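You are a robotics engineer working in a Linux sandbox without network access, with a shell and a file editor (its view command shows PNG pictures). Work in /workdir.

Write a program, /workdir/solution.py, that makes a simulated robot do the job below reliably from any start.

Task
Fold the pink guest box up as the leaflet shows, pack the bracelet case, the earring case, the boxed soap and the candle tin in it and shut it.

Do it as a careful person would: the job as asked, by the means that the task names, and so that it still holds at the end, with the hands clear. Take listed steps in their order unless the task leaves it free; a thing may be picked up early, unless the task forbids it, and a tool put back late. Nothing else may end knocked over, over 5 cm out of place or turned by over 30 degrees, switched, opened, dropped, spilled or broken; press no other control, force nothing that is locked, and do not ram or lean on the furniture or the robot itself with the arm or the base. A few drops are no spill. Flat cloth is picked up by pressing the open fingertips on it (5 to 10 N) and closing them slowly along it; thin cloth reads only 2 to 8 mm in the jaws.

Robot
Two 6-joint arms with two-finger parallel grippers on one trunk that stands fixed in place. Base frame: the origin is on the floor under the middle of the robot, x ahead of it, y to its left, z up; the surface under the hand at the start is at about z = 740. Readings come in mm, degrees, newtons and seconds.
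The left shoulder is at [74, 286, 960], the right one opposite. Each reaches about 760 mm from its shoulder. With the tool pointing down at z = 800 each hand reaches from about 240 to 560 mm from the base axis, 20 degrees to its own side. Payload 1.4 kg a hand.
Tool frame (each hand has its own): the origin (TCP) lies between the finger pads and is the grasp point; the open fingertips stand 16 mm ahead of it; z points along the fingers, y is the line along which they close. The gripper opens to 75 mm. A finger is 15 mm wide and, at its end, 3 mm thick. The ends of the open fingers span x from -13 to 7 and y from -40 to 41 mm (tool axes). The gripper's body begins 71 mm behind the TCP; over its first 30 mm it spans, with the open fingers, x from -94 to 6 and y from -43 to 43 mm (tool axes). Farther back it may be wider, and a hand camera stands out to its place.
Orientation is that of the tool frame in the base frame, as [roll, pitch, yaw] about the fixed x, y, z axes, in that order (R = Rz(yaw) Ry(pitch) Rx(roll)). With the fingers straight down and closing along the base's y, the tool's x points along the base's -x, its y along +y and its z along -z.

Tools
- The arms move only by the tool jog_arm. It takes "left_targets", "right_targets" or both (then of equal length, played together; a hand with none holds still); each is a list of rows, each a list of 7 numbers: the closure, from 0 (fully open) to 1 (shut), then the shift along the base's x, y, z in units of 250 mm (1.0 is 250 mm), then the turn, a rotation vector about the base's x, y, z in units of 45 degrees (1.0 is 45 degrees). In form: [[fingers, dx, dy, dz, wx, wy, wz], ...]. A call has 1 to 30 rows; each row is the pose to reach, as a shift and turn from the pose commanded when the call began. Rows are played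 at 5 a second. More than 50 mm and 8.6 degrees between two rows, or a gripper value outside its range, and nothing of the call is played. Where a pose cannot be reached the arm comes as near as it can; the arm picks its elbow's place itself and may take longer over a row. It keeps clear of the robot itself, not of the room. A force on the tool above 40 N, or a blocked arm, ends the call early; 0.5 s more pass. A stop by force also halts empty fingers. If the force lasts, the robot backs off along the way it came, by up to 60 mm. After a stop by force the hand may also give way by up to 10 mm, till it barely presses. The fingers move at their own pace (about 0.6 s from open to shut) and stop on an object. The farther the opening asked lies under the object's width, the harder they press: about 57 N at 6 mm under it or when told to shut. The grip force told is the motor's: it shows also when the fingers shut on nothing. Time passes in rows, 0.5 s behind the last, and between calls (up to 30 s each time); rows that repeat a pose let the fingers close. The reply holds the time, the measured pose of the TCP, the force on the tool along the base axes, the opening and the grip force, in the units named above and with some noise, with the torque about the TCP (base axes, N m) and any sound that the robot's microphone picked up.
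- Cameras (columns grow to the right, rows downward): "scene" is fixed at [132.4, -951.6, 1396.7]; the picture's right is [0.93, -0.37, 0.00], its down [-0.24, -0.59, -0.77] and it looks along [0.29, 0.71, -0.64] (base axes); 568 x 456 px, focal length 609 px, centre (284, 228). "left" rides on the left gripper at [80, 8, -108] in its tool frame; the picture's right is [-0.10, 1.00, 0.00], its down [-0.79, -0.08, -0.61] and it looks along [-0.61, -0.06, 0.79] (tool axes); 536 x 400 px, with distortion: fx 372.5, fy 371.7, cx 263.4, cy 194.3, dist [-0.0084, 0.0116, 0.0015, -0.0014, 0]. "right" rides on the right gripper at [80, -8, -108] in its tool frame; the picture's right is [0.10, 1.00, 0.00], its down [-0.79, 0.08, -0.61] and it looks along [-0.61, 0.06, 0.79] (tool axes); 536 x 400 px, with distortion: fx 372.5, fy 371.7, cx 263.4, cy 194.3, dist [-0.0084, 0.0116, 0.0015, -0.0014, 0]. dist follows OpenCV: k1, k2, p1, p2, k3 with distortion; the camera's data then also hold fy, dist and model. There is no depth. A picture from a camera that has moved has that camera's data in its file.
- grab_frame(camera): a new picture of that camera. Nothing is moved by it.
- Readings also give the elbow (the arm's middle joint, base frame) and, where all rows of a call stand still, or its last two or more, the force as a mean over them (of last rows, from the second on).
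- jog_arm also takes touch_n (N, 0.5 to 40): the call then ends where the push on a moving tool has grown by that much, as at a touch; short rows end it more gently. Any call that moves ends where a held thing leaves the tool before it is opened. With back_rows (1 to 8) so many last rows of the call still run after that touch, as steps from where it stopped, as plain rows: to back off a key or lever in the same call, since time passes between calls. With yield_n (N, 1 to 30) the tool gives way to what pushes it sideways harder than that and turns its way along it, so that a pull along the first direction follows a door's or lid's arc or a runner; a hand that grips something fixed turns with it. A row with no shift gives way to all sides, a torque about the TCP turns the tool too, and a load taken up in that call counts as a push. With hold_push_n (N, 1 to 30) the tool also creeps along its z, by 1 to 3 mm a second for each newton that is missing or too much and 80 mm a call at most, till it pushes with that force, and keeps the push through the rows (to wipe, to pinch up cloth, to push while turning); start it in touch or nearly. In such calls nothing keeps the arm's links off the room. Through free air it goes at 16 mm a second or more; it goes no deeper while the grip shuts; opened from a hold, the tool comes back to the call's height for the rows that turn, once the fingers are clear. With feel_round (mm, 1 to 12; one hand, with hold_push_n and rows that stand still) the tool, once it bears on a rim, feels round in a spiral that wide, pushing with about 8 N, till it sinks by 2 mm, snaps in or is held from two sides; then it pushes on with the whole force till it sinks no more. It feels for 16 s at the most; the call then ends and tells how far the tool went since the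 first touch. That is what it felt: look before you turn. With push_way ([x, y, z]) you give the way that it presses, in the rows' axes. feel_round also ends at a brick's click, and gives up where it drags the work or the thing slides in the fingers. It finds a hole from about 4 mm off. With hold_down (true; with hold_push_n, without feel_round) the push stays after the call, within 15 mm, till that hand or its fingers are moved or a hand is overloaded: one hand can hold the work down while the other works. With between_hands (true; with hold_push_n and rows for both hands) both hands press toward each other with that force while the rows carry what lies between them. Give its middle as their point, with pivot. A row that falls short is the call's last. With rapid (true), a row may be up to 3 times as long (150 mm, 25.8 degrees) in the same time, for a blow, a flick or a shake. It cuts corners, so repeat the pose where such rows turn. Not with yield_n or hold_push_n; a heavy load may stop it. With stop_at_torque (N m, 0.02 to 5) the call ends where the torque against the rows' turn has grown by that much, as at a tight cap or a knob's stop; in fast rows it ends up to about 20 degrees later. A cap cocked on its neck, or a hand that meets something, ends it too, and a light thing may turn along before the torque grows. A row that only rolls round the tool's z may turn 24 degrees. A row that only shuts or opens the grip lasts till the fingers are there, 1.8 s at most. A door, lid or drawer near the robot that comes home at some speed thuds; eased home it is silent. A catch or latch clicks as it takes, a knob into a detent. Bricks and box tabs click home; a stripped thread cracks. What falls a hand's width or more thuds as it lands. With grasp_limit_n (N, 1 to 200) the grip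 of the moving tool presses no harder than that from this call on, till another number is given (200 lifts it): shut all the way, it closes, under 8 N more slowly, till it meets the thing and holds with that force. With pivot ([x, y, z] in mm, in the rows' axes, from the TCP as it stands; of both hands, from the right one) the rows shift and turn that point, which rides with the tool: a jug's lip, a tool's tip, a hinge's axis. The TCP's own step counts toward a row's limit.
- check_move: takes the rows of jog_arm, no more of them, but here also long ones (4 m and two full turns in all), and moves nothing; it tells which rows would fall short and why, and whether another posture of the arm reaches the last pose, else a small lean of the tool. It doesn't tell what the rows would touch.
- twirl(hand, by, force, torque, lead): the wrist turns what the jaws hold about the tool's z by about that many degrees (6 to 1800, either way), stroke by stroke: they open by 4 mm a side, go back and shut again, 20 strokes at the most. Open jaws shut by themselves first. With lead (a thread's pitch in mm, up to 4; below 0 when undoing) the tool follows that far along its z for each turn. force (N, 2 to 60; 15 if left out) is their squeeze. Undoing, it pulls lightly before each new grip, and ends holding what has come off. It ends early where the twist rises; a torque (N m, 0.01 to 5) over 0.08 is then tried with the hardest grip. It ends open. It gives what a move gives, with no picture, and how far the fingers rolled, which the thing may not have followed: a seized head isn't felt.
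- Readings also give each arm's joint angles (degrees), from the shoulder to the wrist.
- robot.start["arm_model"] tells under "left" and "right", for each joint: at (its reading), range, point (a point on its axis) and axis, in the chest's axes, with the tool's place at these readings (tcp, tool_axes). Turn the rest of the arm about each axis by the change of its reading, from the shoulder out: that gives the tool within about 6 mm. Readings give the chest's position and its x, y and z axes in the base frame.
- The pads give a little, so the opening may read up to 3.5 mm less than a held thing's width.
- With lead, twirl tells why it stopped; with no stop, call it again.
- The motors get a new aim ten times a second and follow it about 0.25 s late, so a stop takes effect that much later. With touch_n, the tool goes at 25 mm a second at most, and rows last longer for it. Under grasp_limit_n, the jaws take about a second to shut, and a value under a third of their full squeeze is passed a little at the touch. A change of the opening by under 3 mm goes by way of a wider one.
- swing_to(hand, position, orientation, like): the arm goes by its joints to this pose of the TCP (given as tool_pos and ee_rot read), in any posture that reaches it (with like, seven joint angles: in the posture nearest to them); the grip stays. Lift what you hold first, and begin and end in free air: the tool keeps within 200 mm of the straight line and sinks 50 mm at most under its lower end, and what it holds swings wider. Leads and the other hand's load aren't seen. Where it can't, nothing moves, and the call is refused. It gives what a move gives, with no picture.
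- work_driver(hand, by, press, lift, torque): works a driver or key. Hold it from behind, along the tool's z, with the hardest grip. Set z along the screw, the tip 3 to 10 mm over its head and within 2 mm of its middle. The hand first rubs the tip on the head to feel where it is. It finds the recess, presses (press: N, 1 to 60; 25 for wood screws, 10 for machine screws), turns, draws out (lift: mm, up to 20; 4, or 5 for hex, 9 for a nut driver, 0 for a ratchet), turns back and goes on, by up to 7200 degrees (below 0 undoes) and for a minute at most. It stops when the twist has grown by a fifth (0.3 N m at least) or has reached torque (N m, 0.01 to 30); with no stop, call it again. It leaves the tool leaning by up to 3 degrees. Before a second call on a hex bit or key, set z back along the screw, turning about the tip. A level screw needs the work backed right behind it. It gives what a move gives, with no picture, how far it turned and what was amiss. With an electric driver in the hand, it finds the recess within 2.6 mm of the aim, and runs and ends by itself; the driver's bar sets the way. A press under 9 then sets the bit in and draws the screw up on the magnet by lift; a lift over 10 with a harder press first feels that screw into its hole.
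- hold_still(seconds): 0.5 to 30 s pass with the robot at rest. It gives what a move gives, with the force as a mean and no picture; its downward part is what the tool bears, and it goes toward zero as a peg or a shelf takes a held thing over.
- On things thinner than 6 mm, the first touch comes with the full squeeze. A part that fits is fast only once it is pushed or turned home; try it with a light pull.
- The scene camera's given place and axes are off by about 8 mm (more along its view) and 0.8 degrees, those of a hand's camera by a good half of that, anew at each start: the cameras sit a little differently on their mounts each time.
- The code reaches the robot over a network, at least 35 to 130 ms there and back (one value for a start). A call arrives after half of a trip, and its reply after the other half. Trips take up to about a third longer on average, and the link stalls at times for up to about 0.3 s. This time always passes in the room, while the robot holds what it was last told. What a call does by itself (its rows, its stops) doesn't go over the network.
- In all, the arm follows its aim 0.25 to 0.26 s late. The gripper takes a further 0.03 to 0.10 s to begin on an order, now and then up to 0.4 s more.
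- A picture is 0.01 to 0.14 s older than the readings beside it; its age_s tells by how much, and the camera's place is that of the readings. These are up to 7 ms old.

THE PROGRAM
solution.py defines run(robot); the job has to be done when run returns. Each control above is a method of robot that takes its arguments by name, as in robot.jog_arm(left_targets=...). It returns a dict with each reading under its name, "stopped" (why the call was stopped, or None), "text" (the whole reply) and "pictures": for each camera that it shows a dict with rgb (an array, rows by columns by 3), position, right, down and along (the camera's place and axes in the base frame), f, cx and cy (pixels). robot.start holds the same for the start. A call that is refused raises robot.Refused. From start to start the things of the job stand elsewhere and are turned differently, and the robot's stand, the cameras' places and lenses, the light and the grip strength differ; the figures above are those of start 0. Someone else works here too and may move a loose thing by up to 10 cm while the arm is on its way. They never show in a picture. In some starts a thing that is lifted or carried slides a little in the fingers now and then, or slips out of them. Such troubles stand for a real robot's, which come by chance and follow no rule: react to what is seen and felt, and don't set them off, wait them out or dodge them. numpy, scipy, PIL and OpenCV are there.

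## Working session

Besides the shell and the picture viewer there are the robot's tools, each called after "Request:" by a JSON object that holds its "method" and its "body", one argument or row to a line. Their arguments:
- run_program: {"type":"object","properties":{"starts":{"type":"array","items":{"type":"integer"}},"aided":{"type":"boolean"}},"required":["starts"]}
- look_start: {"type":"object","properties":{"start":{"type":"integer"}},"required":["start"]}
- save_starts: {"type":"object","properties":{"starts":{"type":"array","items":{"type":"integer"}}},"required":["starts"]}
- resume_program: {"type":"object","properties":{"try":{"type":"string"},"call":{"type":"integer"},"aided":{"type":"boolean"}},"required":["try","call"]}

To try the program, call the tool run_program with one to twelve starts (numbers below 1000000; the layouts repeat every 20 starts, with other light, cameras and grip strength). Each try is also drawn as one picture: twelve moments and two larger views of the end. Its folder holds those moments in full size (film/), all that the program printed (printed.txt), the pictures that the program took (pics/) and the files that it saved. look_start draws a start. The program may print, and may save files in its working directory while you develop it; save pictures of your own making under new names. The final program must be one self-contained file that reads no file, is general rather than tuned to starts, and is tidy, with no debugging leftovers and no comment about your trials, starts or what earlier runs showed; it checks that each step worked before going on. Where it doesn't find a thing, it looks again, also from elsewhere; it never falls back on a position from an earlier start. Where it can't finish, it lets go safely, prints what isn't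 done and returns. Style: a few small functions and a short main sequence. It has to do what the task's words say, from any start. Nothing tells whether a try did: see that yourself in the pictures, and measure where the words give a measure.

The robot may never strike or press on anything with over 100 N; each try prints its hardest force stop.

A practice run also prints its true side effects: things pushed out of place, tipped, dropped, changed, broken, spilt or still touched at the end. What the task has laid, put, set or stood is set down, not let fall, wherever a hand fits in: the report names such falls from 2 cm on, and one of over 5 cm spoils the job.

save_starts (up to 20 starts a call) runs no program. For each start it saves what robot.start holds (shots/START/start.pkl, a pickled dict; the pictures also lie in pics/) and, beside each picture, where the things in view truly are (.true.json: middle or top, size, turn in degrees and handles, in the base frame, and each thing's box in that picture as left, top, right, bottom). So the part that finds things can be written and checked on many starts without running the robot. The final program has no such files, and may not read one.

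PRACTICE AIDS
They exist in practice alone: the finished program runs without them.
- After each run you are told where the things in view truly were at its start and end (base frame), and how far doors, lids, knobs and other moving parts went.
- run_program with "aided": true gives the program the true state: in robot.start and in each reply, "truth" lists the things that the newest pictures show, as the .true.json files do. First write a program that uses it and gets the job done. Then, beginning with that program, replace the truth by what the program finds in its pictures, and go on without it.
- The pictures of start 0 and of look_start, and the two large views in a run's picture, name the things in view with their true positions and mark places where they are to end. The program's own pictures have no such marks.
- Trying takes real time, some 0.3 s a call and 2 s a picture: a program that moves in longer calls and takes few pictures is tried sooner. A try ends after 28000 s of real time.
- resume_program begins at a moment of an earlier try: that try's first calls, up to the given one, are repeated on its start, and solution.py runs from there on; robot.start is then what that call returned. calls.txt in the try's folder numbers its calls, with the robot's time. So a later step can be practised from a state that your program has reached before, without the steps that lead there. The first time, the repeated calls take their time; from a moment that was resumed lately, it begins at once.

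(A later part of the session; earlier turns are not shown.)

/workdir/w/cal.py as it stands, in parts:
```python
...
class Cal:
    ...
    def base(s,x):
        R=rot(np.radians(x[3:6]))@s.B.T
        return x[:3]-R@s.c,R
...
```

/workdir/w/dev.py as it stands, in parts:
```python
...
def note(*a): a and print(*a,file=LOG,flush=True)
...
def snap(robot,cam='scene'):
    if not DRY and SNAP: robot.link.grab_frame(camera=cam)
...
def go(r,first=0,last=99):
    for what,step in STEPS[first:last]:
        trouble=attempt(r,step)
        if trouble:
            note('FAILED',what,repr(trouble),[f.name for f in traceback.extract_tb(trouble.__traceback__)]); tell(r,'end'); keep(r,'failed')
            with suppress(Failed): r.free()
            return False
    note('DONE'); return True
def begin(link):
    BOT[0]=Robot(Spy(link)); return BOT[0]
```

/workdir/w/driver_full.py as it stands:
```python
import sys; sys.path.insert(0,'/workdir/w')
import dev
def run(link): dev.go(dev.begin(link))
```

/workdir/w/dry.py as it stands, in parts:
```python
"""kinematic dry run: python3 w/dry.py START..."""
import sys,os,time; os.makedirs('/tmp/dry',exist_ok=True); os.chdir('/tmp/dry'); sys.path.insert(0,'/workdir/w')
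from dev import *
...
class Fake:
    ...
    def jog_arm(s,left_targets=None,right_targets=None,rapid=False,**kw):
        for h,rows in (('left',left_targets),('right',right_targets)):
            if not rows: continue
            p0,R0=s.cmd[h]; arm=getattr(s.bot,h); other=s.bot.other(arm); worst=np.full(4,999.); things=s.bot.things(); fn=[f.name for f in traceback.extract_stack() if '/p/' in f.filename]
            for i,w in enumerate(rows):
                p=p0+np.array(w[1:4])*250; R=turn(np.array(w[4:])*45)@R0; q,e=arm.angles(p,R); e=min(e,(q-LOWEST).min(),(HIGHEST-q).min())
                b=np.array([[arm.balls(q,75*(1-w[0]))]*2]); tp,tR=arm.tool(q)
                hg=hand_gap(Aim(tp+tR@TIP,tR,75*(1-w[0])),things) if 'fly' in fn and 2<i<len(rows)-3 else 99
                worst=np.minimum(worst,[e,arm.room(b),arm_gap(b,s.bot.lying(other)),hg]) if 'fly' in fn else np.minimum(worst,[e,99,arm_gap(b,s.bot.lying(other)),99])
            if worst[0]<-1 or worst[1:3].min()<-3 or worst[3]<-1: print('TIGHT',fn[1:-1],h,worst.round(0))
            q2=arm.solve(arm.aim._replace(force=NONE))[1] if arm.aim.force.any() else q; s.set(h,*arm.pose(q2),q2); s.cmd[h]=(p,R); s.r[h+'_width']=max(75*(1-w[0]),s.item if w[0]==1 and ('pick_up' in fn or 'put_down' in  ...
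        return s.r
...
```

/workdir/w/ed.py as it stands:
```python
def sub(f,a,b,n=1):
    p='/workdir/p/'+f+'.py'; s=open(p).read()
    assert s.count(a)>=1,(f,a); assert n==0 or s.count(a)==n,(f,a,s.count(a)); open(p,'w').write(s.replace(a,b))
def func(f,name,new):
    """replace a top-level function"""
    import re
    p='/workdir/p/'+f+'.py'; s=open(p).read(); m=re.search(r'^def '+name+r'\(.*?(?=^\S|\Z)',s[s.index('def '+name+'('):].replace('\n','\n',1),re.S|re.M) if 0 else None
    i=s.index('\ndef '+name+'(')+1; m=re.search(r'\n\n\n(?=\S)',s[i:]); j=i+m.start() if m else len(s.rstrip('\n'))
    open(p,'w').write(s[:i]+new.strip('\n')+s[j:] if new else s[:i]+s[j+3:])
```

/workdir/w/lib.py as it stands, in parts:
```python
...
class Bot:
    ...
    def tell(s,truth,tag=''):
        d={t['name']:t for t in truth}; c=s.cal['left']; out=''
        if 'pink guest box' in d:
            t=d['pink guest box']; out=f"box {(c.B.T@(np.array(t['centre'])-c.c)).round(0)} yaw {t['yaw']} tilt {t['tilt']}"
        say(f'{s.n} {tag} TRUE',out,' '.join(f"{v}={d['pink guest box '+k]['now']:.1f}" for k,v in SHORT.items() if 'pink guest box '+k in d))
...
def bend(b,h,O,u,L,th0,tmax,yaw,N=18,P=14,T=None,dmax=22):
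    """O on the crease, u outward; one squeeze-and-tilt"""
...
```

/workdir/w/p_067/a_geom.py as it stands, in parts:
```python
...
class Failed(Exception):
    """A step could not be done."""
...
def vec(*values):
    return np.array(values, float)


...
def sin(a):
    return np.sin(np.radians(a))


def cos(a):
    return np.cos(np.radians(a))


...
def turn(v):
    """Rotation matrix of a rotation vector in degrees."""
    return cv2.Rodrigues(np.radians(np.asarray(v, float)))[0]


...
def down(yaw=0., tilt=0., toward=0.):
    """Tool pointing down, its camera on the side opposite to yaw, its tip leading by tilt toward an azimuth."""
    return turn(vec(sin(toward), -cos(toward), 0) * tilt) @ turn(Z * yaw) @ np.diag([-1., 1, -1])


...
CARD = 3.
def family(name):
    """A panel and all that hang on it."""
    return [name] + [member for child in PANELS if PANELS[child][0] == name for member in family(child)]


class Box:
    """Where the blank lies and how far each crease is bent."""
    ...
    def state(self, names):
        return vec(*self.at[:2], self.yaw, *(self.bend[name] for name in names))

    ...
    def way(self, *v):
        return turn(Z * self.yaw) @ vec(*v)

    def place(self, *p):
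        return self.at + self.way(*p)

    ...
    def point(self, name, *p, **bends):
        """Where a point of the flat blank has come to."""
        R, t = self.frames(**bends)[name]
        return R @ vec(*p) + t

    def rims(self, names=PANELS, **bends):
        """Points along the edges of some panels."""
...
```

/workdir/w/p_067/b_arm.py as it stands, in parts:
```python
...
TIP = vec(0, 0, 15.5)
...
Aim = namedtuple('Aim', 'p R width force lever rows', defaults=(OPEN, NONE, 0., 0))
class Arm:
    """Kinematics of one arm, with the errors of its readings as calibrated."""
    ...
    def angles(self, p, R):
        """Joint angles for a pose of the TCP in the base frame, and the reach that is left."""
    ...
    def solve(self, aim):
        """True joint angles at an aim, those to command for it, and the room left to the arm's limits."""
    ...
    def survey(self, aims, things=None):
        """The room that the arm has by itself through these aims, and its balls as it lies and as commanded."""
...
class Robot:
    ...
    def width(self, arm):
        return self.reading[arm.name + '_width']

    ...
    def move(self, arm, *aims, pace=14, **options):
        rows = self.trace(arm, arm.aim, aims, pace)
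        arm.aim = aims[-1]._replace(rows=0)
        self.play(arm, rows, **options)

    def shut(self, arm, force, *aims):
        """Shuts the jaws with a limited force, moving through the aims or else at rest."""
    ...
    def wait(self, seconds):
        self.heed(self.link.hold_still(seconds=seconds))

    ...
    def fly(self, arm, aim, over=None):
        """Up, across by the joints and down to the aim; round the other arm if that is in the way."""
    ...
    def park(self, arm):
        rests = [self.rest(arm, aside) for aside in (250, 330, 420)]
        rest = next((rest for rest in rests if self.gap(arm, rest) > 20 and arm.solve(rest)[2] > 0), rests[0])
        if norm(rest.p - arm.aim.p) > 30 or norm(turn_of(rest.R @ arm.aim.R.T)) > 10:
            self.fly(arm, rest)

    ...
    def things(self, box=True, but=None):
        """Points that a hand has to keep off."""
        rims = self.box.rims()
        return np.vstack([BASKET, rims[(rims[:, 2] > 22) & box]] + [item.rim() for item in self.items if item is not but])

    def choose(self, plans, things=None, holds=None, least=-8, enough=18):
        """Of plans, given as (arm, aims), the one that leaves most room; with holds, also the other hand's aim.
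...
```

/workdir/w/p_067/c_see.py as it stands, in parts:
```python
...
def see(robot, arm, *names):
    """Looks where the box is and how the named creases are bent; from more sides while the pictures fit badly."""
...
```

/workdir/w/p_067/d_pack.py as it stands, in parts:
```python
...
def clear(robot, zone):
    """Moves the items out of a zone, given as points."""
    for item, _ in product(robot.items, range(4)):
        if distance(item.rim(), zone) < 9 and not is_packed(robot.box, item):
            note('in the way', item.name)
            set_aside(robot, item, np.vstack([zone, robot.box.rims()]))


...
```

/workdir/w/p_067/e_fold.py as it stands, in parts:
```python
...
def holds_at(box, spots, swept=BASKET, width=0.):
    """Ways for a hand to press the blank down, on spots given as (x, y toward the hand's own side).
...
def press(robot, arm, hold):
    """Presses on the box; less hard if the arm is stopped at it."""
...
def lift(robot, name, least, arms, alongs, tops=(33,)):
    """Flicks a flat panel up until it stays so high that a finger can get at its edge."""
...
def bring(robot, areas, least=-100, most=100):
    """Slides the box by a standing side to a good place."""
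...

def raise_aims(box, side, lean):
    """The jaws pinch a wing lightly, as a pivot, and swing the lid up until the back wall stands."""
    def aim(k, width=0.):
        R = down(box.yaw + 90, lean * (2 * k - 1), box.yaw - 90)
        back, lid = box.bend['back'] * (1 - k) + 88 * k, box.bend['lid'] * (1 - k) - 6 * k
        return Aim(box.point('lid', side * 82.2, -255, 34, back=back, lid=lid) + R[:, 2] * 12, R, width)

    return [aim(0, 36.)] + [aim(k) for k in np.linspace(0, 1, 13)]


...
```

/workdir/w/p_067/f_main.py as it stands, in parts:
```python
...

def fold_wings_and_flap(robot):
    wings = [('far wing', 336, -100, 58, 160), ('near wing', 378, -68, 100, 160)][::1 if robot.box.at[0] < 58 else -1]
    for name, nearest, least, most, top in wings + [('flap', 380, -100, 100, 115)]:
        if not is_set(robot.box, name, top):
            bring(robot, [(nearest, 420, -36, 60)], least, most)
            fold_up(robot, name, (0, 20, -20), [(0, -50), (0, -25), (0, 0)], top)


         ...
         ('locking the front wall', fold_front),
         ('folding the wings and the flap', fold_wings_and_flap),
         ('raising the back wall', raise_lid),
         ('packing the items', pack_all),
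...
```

```bash
cd /workdir; cat > /tmp/e.py <<'E'
import sys; sys.path.insert(0,'/workdir/w')
from ed import *
sub('e_fold','''def raise_aims(box, side, lean):''','''def stand_aims(box, lean):
    """One finger slides under the flap, the jaws pinch it, and the hand swings lid and back wall upright."""
    def aim(back, lid, flap, width=0., pull=0.):
        R = down(box.yaw, min(lean, 90 - back - lid - flap), box.yaw + 90)
        edge = box.point('flap', 0, -364, -CARD / 2, back=back, lid=lid, flap=flap)
        tip = edge + R[:, 2] * min(24, (edge[2] + 1) / -R[2, 2])
        return Aim(tip + R[:, 1] * width / 2, R, width, box.way(0, -cos(back), sin(back)) * pull)

    back, lid, flap = box.state(('back', 'lid', 'flap'))[3:]
    under, bent = aim(back, lid, flap, 20.), max(90 - lean - back - lid, flap)
    return ([under._replace(p=under.p - box.way(0, 16, -3)), under, aim(back, lid, bent, 20.)]
            + [aim(a, np.interp(a, (back, 94), (lid, 0)), max(bent + back - a, 8), pull=min(5, (a - back) / 4))
               for a in np.linspace(back, 94, 13)])


def stand_back_wall(robot):
    """Folds the back wall upright; then the lid is laid back, since its wings and flap are creased on the board."""
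    box, arm = robot.box, robot.right
    if box.bend['back'] + box.bend['lid'] < 8:
        lift(robot, 'flap', 17, (arm,), (0, 20, -20))
    clear(robot, np.array([box.place(x, y, 0) for x, y in product(range(-15, 66, 10), range(-470, -360, 10))]))
    robot.in_work, upright = ['back', 'lid', 'flap'], box.rims(family('back'), back=90, lid=15, flap=0)
    plans = [(arm, stand_aims(box, lean)) for lean in (52, 46, 40, 34)]
    _, aims, hold = robot.choose(plans, robot.things(False), holds_at(box, [(0, -25), (0, 0), (0, 25)], upright), enough=12)
    note('   hold', hold.p - box.at, round(np.degrees(np.arccos(-hold.R[2, 2]))), round(np.degrees(np.arccos(-aims[0].R[2, 2]))))
    robot.park(robot.left)
    robot.fly(arm, aims[0])
    press(robot, robot.left, hold)
    robot.move(arm, *aims[1:3], pace=5)
    tell(robot, 'under', arm); snap(robot)
    robot.shut(arm, 15, aims[3]._replace(rows=4))
    tell(robot, 'pinch', arm); snap(robot)
    if robot.width(arm) > 1:
        robot.move(arm, *aims[4:])
        robot.wait(1)
        tell(robot, 'up', arm); snap(robot)
    if robot.width(arm) <= 1:
        raise Failed('the jaws do not hold the flap')
    robot.move(arm, *aims[-2:2:-1], aims[3]._replace(force=-3 * Z))
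    robot.wait(3.5)
    tell(robot, 'flat', arm); snap(robot)
    robot.move(arm, aims[2]._replace(rows=4), aims[2]._replace(p=aims[2].p - 40 * aims[2].R[:, 2]))
    tell(robot, 'left', arm); snap(robot)
    robot.park(robot.left)
    see(robot, arm, *robot.in_work)


def raise_aims(box, side, lean):''')
sub('f_main','''def fold_wings_and_flap(robot):''','''def fold_back(robot):
    bring(robot, [(380, 420, -36, 60)])
    stand_back_wall(robot)


def fold_wings_and_flap(robot):''')
sub('f_main','''         ('folding the wings and the flap', fold_wings_and_flap),
         ('raising the back wall', raise_lid),''','''         ('folding the back wall', fold_back),
         ('folding the wings and the flap', fold_wings_and_flap),
         ('raising the lid', raise_lid),''')
E
python3 /tmp/e.py; (LAST=7 timeout 500 python3 w/dry.py 7 11 0 1 2 > /tmp/d1.txt 2>&1 &  LAST=7 timeout 500 python3 w/dry.py 3 4 5 12 19 > /tmp/d2.txt 2>&1; wait); cat /tmp/d1.txt /tmp/d2.txt | cut -c1-170
```

```text
START 7 [ 437. -130.]
TIGHT ['fold_sides', 'fold_up', 'sweep', 'park', 'fly'] left [ 20. -28.  44.  36.]
  bring [ 437. -130.] [-88.92   5.55   0.  ] 0 
  bring [ 348. -126.] [ 0.79 44.99  0.  ] 0 
  bring [348. -81.] [68.84 47.81  0.  ] 0 
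  room None -inf ['fold_back', 'stand_back_wall']
  RETRY NoRoom('the hands have no room') ['attempt', 'fold_back', 'stand_back_wall', 'choose'] 
  room None -inf ['fold_back', 'stand_back_wall']
  RETRY NoRoom('the hands have no room') ['attempt', 'fold_back', 'stand_back_wall', 'choose'] 
  room None -inf ['fold_back', 'stand_back_wall']
  RETRY NoRoom('the hands have no room') ['attempt', 'fold_back', 'stand_back_wall', 'choose'] 
  room None -inf ['fold_back', 'stand_back_wall']
  RETRY NoRoom('the hands have no room') ['attempt', 'fold_back', 'stand_back_wall', 'choose'] 
  room None -inf ['fold_back', 'stand_back_wall']
  RETRY NoRoom('the hands have no room') ['attempt', 'fold_back', 'stand_back_wall', 'choose'] 
  room None -inf ['fold_back', 'stand_back_wall']
  FAILED folding the back wall NoRoom('the hands have no room') ['attempt', 'fold_back', 'stand_back_wall', 'choose'] 
  t 1234 21
START 11 [ 290. -166.]
  room right 5.92 ['fold_sides', 'fold_up', 'sweep']
  bring [ 290. -166.] [89.38 78.45  0.  ] 0 
  in the way earring case 
  pick earring case left [ 28.06 289.55  10.  ] -135 0 70.0
TIGHT ['fold_sides', 'fold_up', 'sweep', 'park', 'fly'] left [29.  6. 34. -2.]
  bring [378. -86.] [-35.91   5.63   0.  ] 0 
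  in the way earring case 
  pick earring case left [119.66 339.1   10.33] -90 0 70.0
  bring [342. -81.] [42.85 48.26  0.  ] 0 
  room None -inf ['fold_back', 'stand_back_wall']
  RETRY NoRoom('the hands have no room') ['attempt', 'fold_back', 'stand_back_wall', 'choose'] 
  room None -inf ['fold_back', 'stand_back_wall']
  RETRY NoRoom('the hands have no room') ['attempt', 'fold_back', 'stand_back_wall', 'choose'] 
  room None -inf ['fold_back', 'stand_back_wall']
  RETRY NoRoom('the hands have no room') ['attempt', 'fold_back', 'stand_back_wall', 'choose'] 
  room None -inf ['fold_back', 'stand_back_wall']
  RETRY NoRoom('the hands have no room') ['attempt', 'fold_back', 'stand_back_wall', 'choose'] 
  room None -inf ['fold_back', 'stand_back_wall']
  RETRY NoRoom('the hands have no room') ['attempt', 'fold_back', 'stand_back_wall', 'choose'] 
  room None -inf ['fold_back', 'stand_back_wall']
  FAILED folding the back wall NoRoom('the hands have no room') ['attempt', 'fold_back', 'stand_back_wall', 'choose'] 
  t 1271 22
START 0 [ 433. -181.]
TIGHT ['fold_sides', 'fold_up', 'sweep', 'park', 'fly'] left [  1. -37.  47.  36.]
  bring [ 433. -181.] [-85.95  53.51   0.  ] 0 
  in the way earring case 
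  pick earring case left [-53.43 253.11  10.  ] 20 0 70.0
  bring [ 348. -126.] [-0.79 44.99  0.  ] 0 
  in the way bracelet case 
  pick bracelet case left [-101.67  381.28    8.  ] -39 0 64.0
  bring [348. -81.] [67.13 50.18  0.  ] 0 
  room None -inf ['fold_back', 'stand_back_wall']
  RETRY NoRoom('the hands have no room') ['attempt', 'fold_back', 'stand_back_wall', 'choose'] 
  room None -inf ['fold_back', 'stand_back_wall']
  RETRY NoRoom('the hands have no room') ['attempt', 'fold_back', 'stand_back_wall', 'choose'] 
  room None -inf ['fold_back', 'stand_back_wall']
  RETRY NoRoom('the hands have no room') ['attempt', 'fold_back', 'stand_back_wall', 'choose'] 
  room None -inf ['fold_back', 'stand_back_wall']
  RETRY NoRoom('the hands have no room') ['attempt', 'fold_back', 'stand_back_wall', 'choose'] 
  room None -inf ['fold_back', 'stand_back_wall']
  RETRY NoRoom('the hands have no room') ['attempt', 'fold_back', 'stand_back_wall', 'choose'] 
  room None -inf ['fold_back', 'stand_back_wall']
  FAILED folding the back wall NoRoom('the hands have no room') ['attempt', 'fold_back', 'stand_back_wall', 'choose'] 
  t 1274 22
START 1 [ 348. -128.]
  bring [ 348. -128.] [30. 42.  0.] 0 
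TIGHT ['fold_sides', 'fold_up', 'sweep', 'park', 'fly'] left [ 26. -10.  39.  18.]
  bring [378. -86.] [-30.   5.   0.] 0 
  bring [348. -81.] [36. 49.  0.] 0 
  room None -inf ['fold_back', 'stand_back_wall']
  RETRY NoRoom('the hands have no room') ['attempt', 'fold_back', 'stand_back_wall', 'choose'] 
  room None -inf ['fold_back', 'stand_back_wall']
  RETRY NoRoom('the hands have no room') ['attempt', 'fold_back', 'stand_back_wall', 'choose'] 
  room None -inf ['fold_back', 'stand_back_wall']
  RETRY NoRoom('the hands have no room') ['attempt', 'fold_back', 'stand_back_wall', 'choose'] 
  room None -inf ['fold_back', 'stand_back_wall']
  RETRY NoRoom('the hands have no room') ['attempt', 'fold_back', 'stand_back_wall', 'choose'] 
  room None -inf ['fold_back', 'stand_back_wall']
  RETRY NoRoom('the hands have no room') ['attempt', 'fold_back', 'stand_back_wall', 'choose'] 
  room None -inf ['fold_back', 'stand_back_wall']
  FAILED folding the back wall NoRoom('the hands have no room') ['attempt', 'fold_back', 'stand_back_wall', 'choose'] 
  t 1225 21
START 2 [458.  10.]
  bring [458.  10.] [-59.55  -7.31   0.  ] 4 
  room None -inf ['fold_back', 'stand_back_wall']
  RETRY NoRoom('the hands have no room') ['attempt', 'fold_back', 'stand_back_wall', 'choose'] 
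  room None -inf ['fold_back', 'stand_back_wall']
  RETRY NoRoom('the hands have no room') ['attempt', 'fold_back', 'stand_back_wall', 'choose'] 
  room None -inf ['fold_back', 'stand_back_wall']
  RETRY NoRoom('the hands have no room') ['attempt', 'fold_back', 'stand_back_wall', 'choose'] 
  room None -inf ['fold_back', 'stand_back_wall']
  RETRY NoRoom('the hands have no room') ['attempt', 'fold_back', 'stand_back_wall', 'choose'] 
  room None -inf ['fold_back', 'stand_back_wall']
  RETRY NoRoom('the hands have no room') ['attempt', 'fold_back', 'stand_back_wall', 'choose'] 
  room None -inf ['fold_back', 'stand_back_wall']
  FAILED folding the back wall NoRoom('the hands have no room') ['attempt', 'fold_back', 'stand_back_wall', 'choose'] 
  t 1210 20
START 3 [ 298. -178.]
  room right 6.45 ['fold_sides', 'fold_up', 'sweep']
  bring [ 298. -178.] [80. 92.  0.] 0 
  in the way earring case 
  pick earring case left [-40. 255.  10.] -49 0 70.0
  in the way boxed soap 
  pick boxed soap left [183. 238.   4.] 24 0 66.0
TIGHT ['fold_sides', 'fold_up', 'sweep', 'park', 'fly'] left [ 26. -10.  39.  10.]
  bring [378. -86.] [-36.   5.   0.] 0 
  bring [342. -81.] [42. 49.  0.] 0 
  room None -inf ['fold_back', 'stand_back_wall']
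  RETRY NoRoom('the hands have no room') ['attempt', 'fold_back', 'stand_back_wall', 'choose'] 
  room None -inf ['fold_back', 'stand_back_wall']
  RETRY NoRoom('the hands have no room') ['attempt', 'fold_back', 'stand_back_wall', 'choose'] 
  room None -inf ['fold_back', 'stand_back_wall']
  RETRY NoRoom('the hands have no room') ['attempt', 'fold_back', 'stand_back_wall', 'choose'] 
  room None -inf ['fold_back', 'stand_back_wall']
  RETRY NoRoom('the hands have no room') ['attempt', 'fold_back', 'stand_back_wall', 'choose'] 
  room None -inf ['fold_back', 'stand_back_wall']
  RETRY NoRoom('the hands have no room') ['attempt', 'fold_back', 'stand_back_wall', 'choose'] 
  room None -inf ['fold_back', 'stand_back_wall']
  FAILED folding the back wall NoRoom('the hands have no room') ['attempt', 'fold_back', 'stand_back_wall', 'choose'] 
  t 1271 23
START 4 [ 282. -139.]
  room right 4.87 ['fold_sides', 'fold_up', 'sweep']
  bring [ 282. -139.] [96. 53.  0.] 0 
  in the way boxed soap 
  pick boxed soap left [ 84. 245.   8.] -152 0 66.0
TIGHT ['fold_sides', 'fold_up', 'sweep', 'park', 'fly'] left [ 26. -10.  39.   8.]
  bring [378. -86.] [-36.   5.   0.] 0 
  in the way earring case 
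  pick earring case left [ -6. 290.  10.] -112 0 70.0
  in the way boxed soap 
  pick boxed soap left [ 99.73 319.25   8.32] 0 0 66.0
  bring [342. -81.] [38. 49.  0.] 0 
  room None -inf ['fold_back', 'stand_back_wall']
  RETRY NoRoom('the hands have no room') ['attempt', 'fold_back', 'stand_back_wall', 'choose'] 
  room None -inf ['fold_back', 'stand_back_wall']
  RETRY NoRoom('the hands have no room') ['attempt', 'fold_back', 'stand_back_wall', 'choose'] 
  room None -inf ['fold_back', 'stand_back_wall']
  RETRY NoRoom('the hands have no room') ['attempt', 'fold_back', 'stand_back_wall', 'choose'] 
  room None -inf ['fold_back', 'stand_back_wall']
  RETRY NoRoom('the hands have no room') ['attempt', 'fold_back', 'stand_back_wall', 'choose'] 
  room None -inf ['fold_back', 'stand_back_wall']
  RETRY NoRoom('the hands have no room') ['attempt', 'fold_back', 'stand_back_wall', 'choose'] 
  room None -inf ['fold_back', 'stand_back_wall']
  FAILED folding the back wall NoRoom('the hands have no room') ['attempt', 'fold_back', 'stand_back_wall', 'choose'] 
  t 1297 23
START 5 [ 435. -194.]
TIGHT ['fold_sides', 'fold_up', 'sweep', 'park', 'fly'] left [  0. -39.  47.  35.]
  bring [ 435. -194.] [-85.8   69.51   0.  ] 0 
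  bring [ 348. -126.] [ 0.79 44.99  0.  ] 0 
  in the way earring case 
  pick earring case left [-116.13  337.08   10.  ] -90 0 70.0
  bring [348. -81.] [68.84 47.81  0.  ] 0 
  room None -inf ['fold_back', 'stand_back_wall']
  RETRY NoRoom('the hands have no room') ['attempt', 'fold_back', 'stand_back_wall', 'choose'] 
  room None -inf ['fold_back', 'stand_back_wall']
  RETRY NoRoom('the hands have no room') ['attempt', 'fold_back', 'stand_back_wall', 'choose'] 
  room None -inf ['fold_back', 'stand_back_wall']
  RETRY NoRoom('the hands have no room') ['attempt', 'fold_back', 'stand_back_wall', 'choose'] 
  room None -inf ['fold_back', 'stand_back_wall']
  RETRY NoRoom('the hands have no room') ['attempt', 'fold_back', 'stand_back_wall', 'choose'] 
  room None -inf ['fold_back', 'stand_back_wall']
  RETRY NoRoom('the hands have no room') ['attempt', 'fold_back', 'stand_back_wall', 'choose'] 
  room None -inf ['fold_back', 'stand_back_wall']
  FAILED folding the back wall NoRoom('the hands have no room') ['attempt', 'fold_back', 'stand_back_wall', 'choose'] 
  t 1257 21
START 12 [493. -57.]
TIGHT ['fold_sides', 'fold_up', 'sweep', 'park', 'fly'] left [  1. -33.  42.  36.]
  bring [493. -57.] [-95.87  49.34   0.  ] 0 
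  in the way earring case 
  pick earring case left [-26.59 262.58  10.  ] -118 0 70.0
  room None -inf ['fold_back', 'stand_back_wall']
  RETRY NoRoom('the hands have no room') ['attempt', 'fold_back', 'stand_back_wall', 'choose'] 
  room None -inf ['fold_back', 'stand_back_wall']
  RETRY NoRoom('the hands have no room') ['attempt', 'fold_back', 'stand_back_wall', 'choose'] 
  room None -inf ['fold_back', 'stand_back_wall']
  RETRY NoRoom('the hands have no room') ['attempt', 'fold_back', 'stand_back_wall', 'choose'] 
  room None -inf ['fold_back', 'stand_back_wall']
  RETRY NoRoom('the hands have no room') ['attempt', 'fold_back', 'stand_back_wall', 'choose'] 
  room None -inf ['fold_back', 'stand_back_wall']
  RETRY NoRoom('the hands have no room') ['attempt', 'fold_back', 'stand_back_wall', 'choose'] 
TIGHT ['fold_back', 'stand_back_wall', 'lift', 'flick', 'fly'] right [31. -7. 36. 99.]
  room None -inf ['fold_back', 'stand_back_wall']
  FAILED folding the back wall NoRoom('the hands have no room') ['attempt', 'fold_back', 'stand_back_wall', 'choose'] 
  t 1232 21
START 19 [498. -78.]
TIGHT ['fold_sides', 'fold_up', 'sweep', 'park', 'fly'] left [ 20. -21.  29.  41.]
  bring [498. -78.] [-100.   72.    0.] 0 
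  in the way boxed soap 
  pick boxed soap left [-105.  268.    8.] -125 0 75.0
  room None -inf ['fold_back', 'stand_back_wall']
  RETRY NoRoom('the hands have no room') ['attempt', 'fold_back', 'stand_back_wall', 'choose'] 
  room None -inf ['fold_back', 'stand_back_wall']
  RETRY NoRoom('the hands have no room') ['attempt', 'fold_back', 'stand_back_wall', 'choose'] 
  room None -inf ['fold_back', 'stand_back_wall']
  RETRY NoRoom('the hands have no room') ['attempt', 'fold_back', 'stand_back_wall', 'choose'] 
  room None -inf ['fold_back', 'stand_back_wall']
  RETRY NoRoom('the hands have no room') ['attempt', 'fold_back', 'stand_back_wall', 'choose'] 
  room None -inf ['fold_back', 'stand_back_wall']
  RETRY NoRoom('the hands have no room') ['attempt', 'fold_back', 'stand_back_wall', 'choose'] 
TIGHT ['fold_back', 'stand_back_wall', 'lift', 'flick', 'fly'] right [30. -8. 37. 62.]
  room None -inf ['fold_back', 'stand_back_wall']
  FAILED folding the back wall NoRoom('the hands have no room') ['attempt', 'fold_back', 'stand_back_wall', 'choose'] 
  t 1232 21
```

```bash
cd /workdir; cat > w/t64.py <<'E'
import sys; sys.path.insert(0,'/workdir/w')
from dev import *
for c in ((380,-36),(420,-36),(380,60),(420,60)):
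    a=Arm('right'); a.base=np.eye(3),vec(*c,752); box=Box(); box.bend['flap']=20
    for lean in (52,40):
        aims=stand_aims(box,lean)
        print(c,lean,[round(a.survey([m])[0]) for m in aims])
    print(a.solve(aims[-1])[1], a.angles(a.base[1]+aims[-1].p-aims[-1].R@TIP,aims[-1].R)[1], aims[-1].p)
E
python3 w/t64.py
```

```text
(380, -36) 52 [29, 26, 39, 31, 35, 27, 19, 15, 27, 34, 35, 30, 21, -100, -124, -164]
(380, -36) 40 [46, 43, 59, 53, 73, 62, 51, 41, 33, 34, 35, 30, 21, -100, -124, -164]
[ 32.4  44.6  31.8 109.2 100.1  32.8] 2.674855713239026 [ -0.  -71.2 245.9]
(420, -36) 52 [11, 25, 26, 24, 17, 9, -103, -105, 14, 21, 22, 17, 5, -120, -160, -185]
(420, -36) 40 [46, 43, 59, 53, 57, 47, 36, 27, 20, 21, 22, 17, 5, -120, -160, -185]
[ 29.8  55.7  13.1 116.3 100.5  30.1] -25.420179324984247 [ -0.  -71.2 245.9]
(380, 60) 52 [29, 26, 39, 31, 62, 86, 77, 72, 75, 70, 60, 44, 21, -117, -178, -243]
(380, 60) 40 [46, 43, 59, 53, 84, 99, 95, 84, 76, 70, 60, 44, 21, -117, -178, -243]
[ 42.   57.2  13.1 116.9  98.7  42.4] -47.76932902766032 [ -0.  -71.2 245.9]
(420, 60) 52 [29, 26, 39, 31, 62, 72, 64, 60, 63, 58, 46, 28, -105, -165, -221, -321]
(420, 60) 40 [46, 43, 59, 53, 84, 93, 82, 72, 64, 58, 46, 28, -105, -165, -221, -321]
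[ 39.   58.7  13.  114.9  99.2  39.4] -73.58881052695074 [ -0.  -71.2 245.9]
```

```bash
cd /workdir; cat > /tmp/e.py <<'E'
import sys; sys.path.insert(0,'/workdir/w')
from ed import *
sub('e_fold','def stand_aims(box, lean):','def stand_aims(box, lean, ahead):')
sub('e_fold','''        R = down(box.yaw, min(lean, 90 - back - lid - flap), box.yaw + 90)
''','''        R = down(box.yaw, min(lean, 90 - back - lid - flap), box.yaw + 90) @ turn(-Y * ahead * back / 94)
''')
sub('e_fold','''    plans = [(arm, stand_aims(box, lean)) for lean in (52, 46, 40, 34)]''','''    plans = [(arm, stand_aims(box, lean, ahead)) for lean, ahead in product((50, 44, 38), (20, 30, 40))]''')
E
python3 /tmp/e.py; cat > w/t64.py <<'E'
import sys; sys.path.insert(0,'/workdir/w')
from dev import *
for c in ((380,-36),(420,-36),(380,60),(420,60)):
    a=Arm('right'); a.base=np.eye(3),vec(*c,752); box=Box(); box.bend['flap']=20
    for lean,ahead in ((50,20),(50,30),(50,40)):
        aims=stand_aims(box,lean,ahead)
        print(c,lean,ahead,[round(a.survey([m])[0]) for m in aims])
    print(a.solve(aims[-1])[1], a.angles(a.base[1]+aims[-1].p-aims[-1].R@TIP,aims[-1].R)[1], aims[-1].p, aims[-1].R[:,2])
E
python3 w/t64.py
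```

```text
(380, -36) 50 20 [32, 29, 43, 35, 49, 47, 45, 45, 62, 76, 83, 84, 80, 71, 56, 35]
(380, -36) 50 30 [32, 29, 43, 35, 52, 54, 55, 59, 81, 97, 99, 97, 99, 99, 92, 76]
(380, -36) 50 40 [32, 29, 43, 35, 56, 61, 66, 74, 99, 99, 91, 91, 99, 99, 99, 99]
[ 42.3   6.3  91.8  50.5 125.1  29.7] 114.84672677081323 [ 15.4 -70.1 251.4] [ 0.6 -0.2 -0.7]
(420, -36) 50 20 [20, 29, 34, 32, 32, 33, 33, 35, 55, 69, 77, 78, 74, 64, 49, 26]
(420, -36) 50 30 [20, 29, 34, 32, 36, 41, 46, 53, 76, 94, 99, 99, 99, 99, 90, 75]
(420, -36) 50 40 [20, 29, 34, 32, 41, 49, 59, 70, 98, 99, 99, 99, 99, 99, 99, 99]
[ 38.1  12.4  84.6  48.9 123.1  25.3] 95.07566870313468 [ 15.4 -70.1 251.4] [ 0.6 -0.2 -0.7]
(380, 60) 50 20 [32, 29, 43, 35, 66, 96, 99, 99, 99, 99, 99, 98, 81, 58, 27, -138]
(380, 60) 50 30 [32, 29, 43, 35, 66, 96, 99, 99, 99, 99, 99, 99, 99, 90, 65, 30]
(380, 60) 50 40 [32, 29, 43, 35, 66, 96, 99, 99, 99, 99, 99, 99, 99, 99, 99, 77]
[ 52.2  24.6  66.9  64.  129.3  40.9] 52.831747146916655 [ 15.4 -70.1 251.4] [ 0.6 -0.2 -0.7]
(420, 60) 50 20 [32, 29, 43, 35, 66, 95, 96, 99, 99, 99, 99, 90, 72, 47, 8, -173]
(420, 60) 50 30 [32, 29, 43, 35, 66, 96, 99, 99, 99, 99, 99, 99, 99, 85, 59, 16]
(420, 60) 50 40 [32, 29, 43, 35, 66, 96, 99, 99, 99, 99, 99, 99, 99, 99, 99, 78]
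[ 48.1  30.6  57.8  63.8 127.7  36.1] 35.68160690858616 [ 15.4 -70.1 251.4] [ 0.6 -0.2 -0.7]
```

```bash
cd /workdir; sed -i 's| @ turn(-Y \* ahead \* back / 94)| @ turn(-Y * ahead)|' p/e_fold.py; python3 w/t64.py
```

```text
(380, -36) 50 20 [29, 26, 40, 32, 63, 86, 97, 99, 99, 99, 95, 97, 99, 84, 62, 35]
(380, -36) 50 30 [26, 23, 36, 29, 60, 73, 81, 95, 97, 88, 84, 88, 99, 99, 99, 76]
(380, -36) 50 40 [21, 18, 32, 24, 55, 66, 69, 80, 85, 79, 78, 83, 97, 99, 99, 99]
[ 42.3   6.3  91.8  50.5 125.1  29.7] 114.84672677081323 [ 15.4 -70.1 251.4] [ 0.6 -0.2 -0.7]
(420, -36) 50 20 [29, 26, 40, 32, 63, 93, 99, 99, 99, 99, 99, 99, 96, 79, 56, 26]
(420, -36) 50 30 [26, 23, 36, 29, 60, 90, 99, 99, 99, 99, 99, 99, 99, 99, 99, 75]
(420, -36) 50 40 [21, 18, 32, 24, 55, 86, 99, 99, 99, 99, 99, 99, 99, 99, 99, 99]
[ 38.1  12.4  84.6  48.9 123.1  25.3] 95.07566870313468 [ 15.4 -70.1 251.4] [ 0.6 -0.2 -0.7]
(380, 60) 50 20 [29, 26, 40, 32, 63, 86, 97, 96, 95, 99, 99, 99, 99, 71, 34, -138]
(380, 60) 50 30 [26, 23, 36, 29, 60, 73, 81, 84, 86, 94, 99, 99, 99, 99, 75, 30]
(380, 60) 50 40 [21, 18, 32, 24, 55, 66, 69, 79, 83, 93, 99, 99, 99, 99, 99, 77]
[ 52.2  24.6  66.9  64.  129.3  40.9] 52.831747146916655 [ 15.4 -70.1 251.4] [ 0.6 -0.2 -0.7]
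(420, 60) 50 20 [29, 26, 40, 32, 63, 93, 99, 99, 99, 99, 99, 99, 94, 63, 19, -173]
(420, 60) 50 30 [26, 23, 36, 29, 60, 90, 99, 99, 99, 99, 99, 99, 99, 99, 71, 16]
(420, 60) 50 40 [21, 18, 32, 24, 55, 86, 99, 99, 99, 99, 99, 99, 99, 99, 99, 78]
[ 48.1  30.6  57.8  63.8 127.7  36.1] 35.68160690858616 [ 15.4 -70.1 251.4] [ 0.6 -0.2 -0.7]
```

```bash
cd /workdir; cat > /tmp/e.py <<'E'
import sys; sys.path.insert(0,'/workdir/w')
from ed import *
sub('e_fold',"product(range(-15, 66, 10), range(-470, -360, 10))","product(range(-40, 41, 10), range(-440, -360, 10))")
sub('e_fold',"box.point('flap', 0, -364,","box.point('flap', -5, -364,")
E
python3 /tmp/e.py; (LAST=7 timeout 500 python3 w/dry.py 7 11 0 1 2 15 10 > /tmp/d1.txt 2>&1 &  LAST=7 timeout 500 python3 w/dry.py 3 4 5 12 19 16 6 > /tmp/d2.txt 2>&1; wait); cat /tmp/d1.txt /tmp/d2.txt | grep -i "START\|fold_back'\|hold\|DONE\|FAIL\|tin\|rror" | cut -c1-170; cp w/driver_full.py solution.py
```

```text
START 7 [ 437. -130.]
     hold [  0. -25.   0.] 20 53 
  RETRY Failed('the jaws do not hold the flap') ['attempt', 'fold_back', 'stand_back_wall'] 
     hold [  0. -25.   0.] 20 53 
  RETRY Failed('the jaws do not hold the flap') ['attempt', 'fold_back', 'stand_back_wall'] 
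     hold [  0. -25.   0.] 20 53 
  RETRY Failed('the jaws do not hold the flap') ['attempt', 'fold_back', 'stand_back_wall'] 
     hold [  0. -25.   0.] 20 53 
  RETRY Failed('the jaws do not hold the flap') ['attempt', 'fold_back', 'stand_back_wall'] 
     hold [  0. -25.   0.] 20 53 
  RETRY Failed('the jaws do not hold the flap') ['attempt', 'fold_back', 'stand_back_wall'] 
     hold [  0. -25.   0.] 20 53 
  FAILED folding the back wall Failed('the jaws do not hold the flap') ['attempt', 'fold_back', 'stand_back_wall'] 
START 11 [ 290. -166.]
     hold [  0. -25.   0.] 20 53 
  RETRY Failed('the jaws do not hold the flap') ['attempt', 'fold_back', 'stand_back_wall'] 
     hold [  0. -25.   0.] 20 53 
  RETRY Failed('the jaws do not hold the flap') ['attempt', 'fold_back', 'stand_back_wall'] 
     hold [  0. -25.   0.] 20 53 
  RETRY Failed('the jaws do not hold the flap') ['attempt', 'fold_back', 'stand_back_wall'] 
     hold [  0. -25.   0.] 20 53 
  RETRY Failed('the jaws do not hold the flap') ['attempt', 'fold_back', 'stand_back_wall'] 
     hold [  0. -25.   0.] 20 53 
  RETRY Failed('the jaws do not hold the flap') ['attempt', 'fold_back', 'stand_back_wall'] 
     hold [  0. -25.   0.] 20 53 
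  FAILED folding the back wall Failed('the jaws do not hold the flap') ['attempt', 'fold_back', 'stand_back_wall'] 
START 0 [ 433. -181.]
     hold [  0. -25.   0.] 20 53 
  RETRY Failed('the jaws do not hold the flap') ['attempt', 'fold_back', 'stand_back_wall'] 
     hold [  0. -25.   0.] 20 53 
  RETRY Failed('the jaws do not hold the flap') ['attempt', 'fold_back', 'stand_back_wall'] 
     hold [  0. -25.   0.] 20 53 
  RETRY Failed('the jaws do not hold the flap') ['attempt', 'fold_back', 'stand_back_wall'] 
     hold [  0. -25.   0.] 20 53 
  RETRY Failed('the jaws do not hold the flap') ['attempt', 'fold_back', 'stand_back_wall'] 
     hold [  0. -25.   0.] 20 53 
  RETRY Failed('the jaws do not hold the flap') ['attempt', 'fold_back', 'stand_back_wall'] 
     hold [  0. -25.   0.] 20 53 
  FAILED folding the back wall Failed('the jaws do not hold the flap') ['attempt', 'fold_back', 'stand_back_wall'] 
START 1 [ 348. -128.]
     hold [  0. -25.   0.] 20 53 
  RETRY Failed('the jaws do not hold the flap') ['attempt', 'fold_back', 'stand_back_wall'] 
     hold [  0. -25.   0.] 20 53 
  RETRY Failed('the jaws do not hold the flap') ['attempt', 'fold_back', 'stand_back_wall'] 
     hold [  0. -25.   0.] 20 53 
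  RETRY Failed('the jaws do not hold the flap') ['attempt', 'fold_back', 'stand_back_wall'] 
     hold [  0. -25.   0.] 20 53 
  RETRY Failed('the jaws do not hold the flap') ['attempt', 'fold_back', 'stand_back_wall'] 
     hold [  0. -25.   0.] 20 53 
  RETRY Failed('the jaws do not hold the flap') ['attempt', 'fold_back', 'stand_back_wall'] 
     hold [  0. -25.   0.] 20 53 
  FAILED folding the back wall Failed('the jaws do not hold the flap') ['attempt', 'fold_back', 'stand_back_wall'] 
START 2 [458.  10.]
     hold [  1.74 -24.94   0.  ] 20 56 
  RETRY Failed('the jaws do not hold the flap') ['attempt', 'fold_back', 'stand_back_wall'] 
     hold [  1.74 -24.94   0.  ] 20 56 
  RETRY Failed('the jaws do not hold the flap') ['attempt', 'fold_back', 'stand_back_wall'] 
     hold [  1.74 -24.94   0.  ] 20 56 
  RETRY Failed('the jaws do not hold the flap') ['attempt', 'fold_back', 'stand_back_wall'] 
     hold [  1.74 -24.94   0.  ] 20 56 
  RETRY Failed('the jaws do not hold the flap') ['attempt', 'fold_back', 'stand_back_wall'] 
     hold [  1.74 -24.94   0.  ] 20 56 
  RETRY Failed('the jaws do not hold the flap') ['attempt', 'fold_back', 'stand_back_wall'] 
     hold [  1.74 -24.94   0.  ] 20 56 
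  FAILED folding the back wall Failed('the jaws do not hold the flap') ['attempt', 'fold_back', 'stand_back_wall'] 
START 15 [493.  45.]
     hold [  0. -25.   0.] 20 56 
  RETRY Failed('the jaws do not hold the flap') ['attempt', 'fold_back', 'stand_back_wall'] 
     hold [  0. -25.   0.] 20 56 
  RETRY Failed('the jaws do not hold the flap') ['attempt', 'fold_back', 'stand_back_wall'] 
     hold [  0. -25.   0.] 20 56 
  RETRY Failed('the jaws do not hold the flap') ['attempt', 'fold_back', 'stand_back_wall'] 
     hold [  0. -25.   0.] 20 56 
  RETRY Failed('the jaws do not hold the flap') ['attempt', 'fold_back', 'stand_back_wall'] 
     hold [  0. -25.   0.] 20 56 
  RETRY Failed('the jaws do not hold the flap') ['attempt', 'fold_back', 'stand_back_wall'] 
     hold [  0. -25.   0.] 20 56 
  FAILED folding the back wall Failed('the jaws do not hold the flap') ['attempt', 'fold_back', 'stand_back_wall'] 
START 10 [439.   9.]
     hold [  0. -25.   0.] 20 56 
  RETRY Failed('the jaws do not hold the flap') ['attempt', 'fold_back', 'stand_back_wall'] 
     hold [  0. -25.   0.] 20 56 
  RETRY Failed('the jaws do not hold the flap') ['attempt', 'fold_back', 'stand_back_wall'] 
     hold [  0. -25.   0.] 20 56 
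  RETRY Failed('the jaws do not hold the flap') ['attempt', 'fold_back', 'stand_back_wall'] 
     hold [  0. -25.   0.] 20 56 
  RETRY Failed('the jaws do not hold the flap') ['attempt', 'fold_back', 'stand_back_wall'] 
     hold [  0. -25.   0.] 20 56 
  RETRY Failed('the jaws do not hold the flap') ['attempt', 'fold_back', 'stand_back_wall'] 
     hold [  0. -25.   0.] 20 56 
  FAILED folding the back wall Failed('the jaws do not hold the flap') ['attempt', 'fold_back', 'stand_back_wall'] 
START 3 [ 298. -178.]
     hold [  0. -25.   0.] 20 53 
  RETRY Failed('the jaws do not hold the flap') ['attempt', 'fold_back', 'stand_back_wall'] 
     hold [  0. -25.   0.] 20 53 
  RETRY Failed('the jaws do not hold the flap') ['attempt', 'fold_back', 'stand_back_wall'] 
     hold [  0. -25.   0.] 20 53 
  RETRY Failed('the jaws do not hold the flap') ['attempt', 'fold_back', 'stand_back_wall'] 
     hold [  0. -25.   0.] 20 53 
  RETRY Failed('the jaws do not hold the flap') ['attempt', 'fold_back', 'stand_back_wall'] 
     hold [  0. -25.   0.] 20 53 
  RETRY Failed('the jaws do not hold the flap') ['attempt', 'fold_back', 'stand_back_wall'] 
     hold [  0. -25.   0.] 20 53 
  FAILED folding the back wall Failed('the jaws do not hold the flap') ['attempt', 'fold_back', 'stand_back_wall'] 
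START 4 [ 282. -139.]
     hold [  0. -25.   0.] 20 53 
  RETRY Failed('the jaws do not hold the flap') ['attempt', 'fold_back', 'stand_back_wall'] 
     hold [  0. -25.   0.] 20 53 
  RETRY Failed('the jaws do not hold the flap') ['attempt', 'fold_back', 'stand_back_wall'] 
     hold [  0. -25.   0.] 20 53 
  RETRY Failed('the jaws do not hold the flap') ['attempt', 'fold_back', 'stand_back_wall'] 
     hold [  0. -25.   0.] 20 53 
  RETRY Failed('the jaws do not hold the flap') ['attempt', 'fold_back', 'stand_back_wall'] 
     hold [  0. -25.   0.] 20 53 
  RETRY Failed('the jaws do not hold the flap') ['attempt', 'fold_back', 'stand_back_wall'] 
     hold [  0. -25.   0.] 20 53 
  FAILED folding the back wall Failed('the jaws do not hold the flap') ['attempt', 'fold_back', 'stand_back_wall'] 
START 5 [ 435. -194.]
     hold [  0. -25.   0.] 20 53 
  RETRY Failed('the jaws do not hold the flap') ['attempt', 'fold_back', 'stand_back_wall'] 
     hold [  0. -25.   0.] 20 53 
  RETRY Failed('the jaws do not hold the flap') ['attempt', 'fold_back', 'stand_back_wall'] 
     hold [  0. -25.   0.] 20 53 
  RETRY Failed('the jaws do not hold the flap') ['attempt', 'fold_back', 'stand_back_wall'] 
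     hold [  0. -25.   0.] 20 53 
  RETRY Failed('the jaws do not hold the flap') ['attempt', 'fold_back', 'stand_back_wall'] 
     hold [  0. -25.   0.] 20 53 
  RETRY Failed('the jaws do not hold the flap') ['attempt', 'fold_back', 'stand_back_wall'] 
     hold [  0. -25.   0.] 20 53 
  FAILED folding the back wall Failed('the jaws do not hold the flap') ['attempt', 'fold_back', 'stand_back_wall'] 
START 12 [493. -57.]
     hold [  0. -25.   0.] 20 53 
  RETRY Failed('the jaws do not hold the flap') ['attempt', 'fold_back', 'stand_back_wall'] 
     hold [  0. -25.   0.] 20 53 
  RETRY Failed('the jaws do not hold the flap') ['attempt', 'fold_back', 'stand_back_wall'] 
     hold [  0. -25.   0.] 20 53 
  RETRY Failed('the jaws do not hold the flap') ['attempt', 'fold_back', 'stand_back_wall'] 
     hold [  0. -25.   0.] 20 53 
  RETRY Failed('the jaws do not hold the flap') ['attempt', 'fold_back', 'stand_back_wall'] 
     hold [  0. -25.   0.] 20 53 
  RETRY Failed('the jaws do not hold the flap') ['attempt', 'fold_back', 'stand_back_wall'] 
     hold [  0. -25.   0.] 20 53 
  FAILED folding the back wall Failed('the jaws do not hold the flap') ['attempt', 'fold_back', 'stand_back_wall'] 
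START 19 [498. -78.]
     hold [  0. -25.   0.] 20 53 
  RETRY Failed('the jaws do not hold the flap') ['attempt', 'fold_back', 'stand_back_wall'] 
     hold [  0. -25.   0.] 20 53 
  RETRY Failed('the jaws do not hold the flap') ['attempt', 'fold_back', 'stand_back_wall'] 
     hold [  0. -25.   0.] 20 53 
  RETRY Failed('the jaws do not hold the flap') ['attempt', 'fold_back', 'stand_back_wall'] 
     hold [  0. -25.   0.] 20 53 
  RETRY Failed('the jaws do not hold the flap') ['attempt', 'fold_back', 'stand_back_wall'] 
     hold [  0. -25.   0.] 20 53 
  RETRY Failed('the jaws do not hold the flap') ['attempt', 'fold_back', 'stand_back_wall'] 
     hold [  0. -25.   0.] 20 53 
  FAILED folding the back wall Failed('the jaws do not hold the flap') ['attempt', 'fold_back', 'stand_back_wall'] 
START 16 [448.  21.]
     hold [  0. -25.   0.] 20 56 
  RETRY Failed('the jaws do not hold the flap') ['attempt', 'fold_back', 'stand_back_wall'] 
     hold [  0. -25.   0.] 20 56 
  RETRY Failed('the jaws do not hold the flap') ['attempt', 'fold_back', 'stand_back_wall'] 
     hold [  0. -25.   0.] 20 56 
  RETRY Failed('the jaws do not hold the flap') ['attempt', 'fold_back', 'stand_back_wall'] 
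     hold [  0. -25.   0.] 20 56 
  RETRY Failed('the jaws do not hold the flap') ['attempt', 'fold_back', 'stand_back_wall'] 
     hold [  0. -25.   0.] 20 56 
  RETRY Failed('the jaws do not hold the flap') ['attempt', 'fold_back', 'stand_back_wall'] 
     hold [  0. -25.   0.] 20 56 
  FAILED folding the back wall Failed('the jaws do not hold the flap') ['attempt', 'fold_back', 'stand_back_wall'] 
START 6 [448. -28.]
  in the way candle tin 
  pick candle tin right [ -26.96 -403.53   10.  ] -19 0 75.0
     hold [  0. -25.   0.] 20 53 
  RETRY Failed('the jaws do not hold the flap') ['attempt', 'fold_back', 'stand_back_wall'] 
     hold [  0. -25.   0.] 20 53 
  RETRY Failed('the jaws do not hold the flap') ['attempt', 'fold_back', 'stand_back_wall'] 
     hold [  0. -25.   0.] 20 53 
  RETRY Failed('the jaws do not hold the flap') ['attempt', 'fold_back', 'stand_back_wall'] 
     hold [  0. -25.   0.] 20 53 
  RETRY Failed('the jaws do not hold the flap') ['attempt', 'fold_back', 'stand_back_wall'] 
     hold [  0. -25.   0.] 20 53 
  RETRY Failed('the jaws do not hold the flap') ['attempt', 'fold_back', 'stand_back_wall'] 
     hold [  0. -25.   0.] 20 53 
  FAILED folding the back wall Failed('the jaws do not hold the flap') ['attempt', 'fold_back', 'stand_back_wall'] 
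```

```bash
cd /workdir; sed -i "s/2.5\*('turn_ear' in fn)/2.5*('turn_ear' in fn or 'stand_back_wall' in fn)/" w/dry.py; cat > solution.py <<'E'
import sys; sys.path.insert(0,'/workdir/w')
import dev
dev.SNAP=True
def run(link): dev.go(dev.begin(link),0,9)
E
```

```text
(no output)
```

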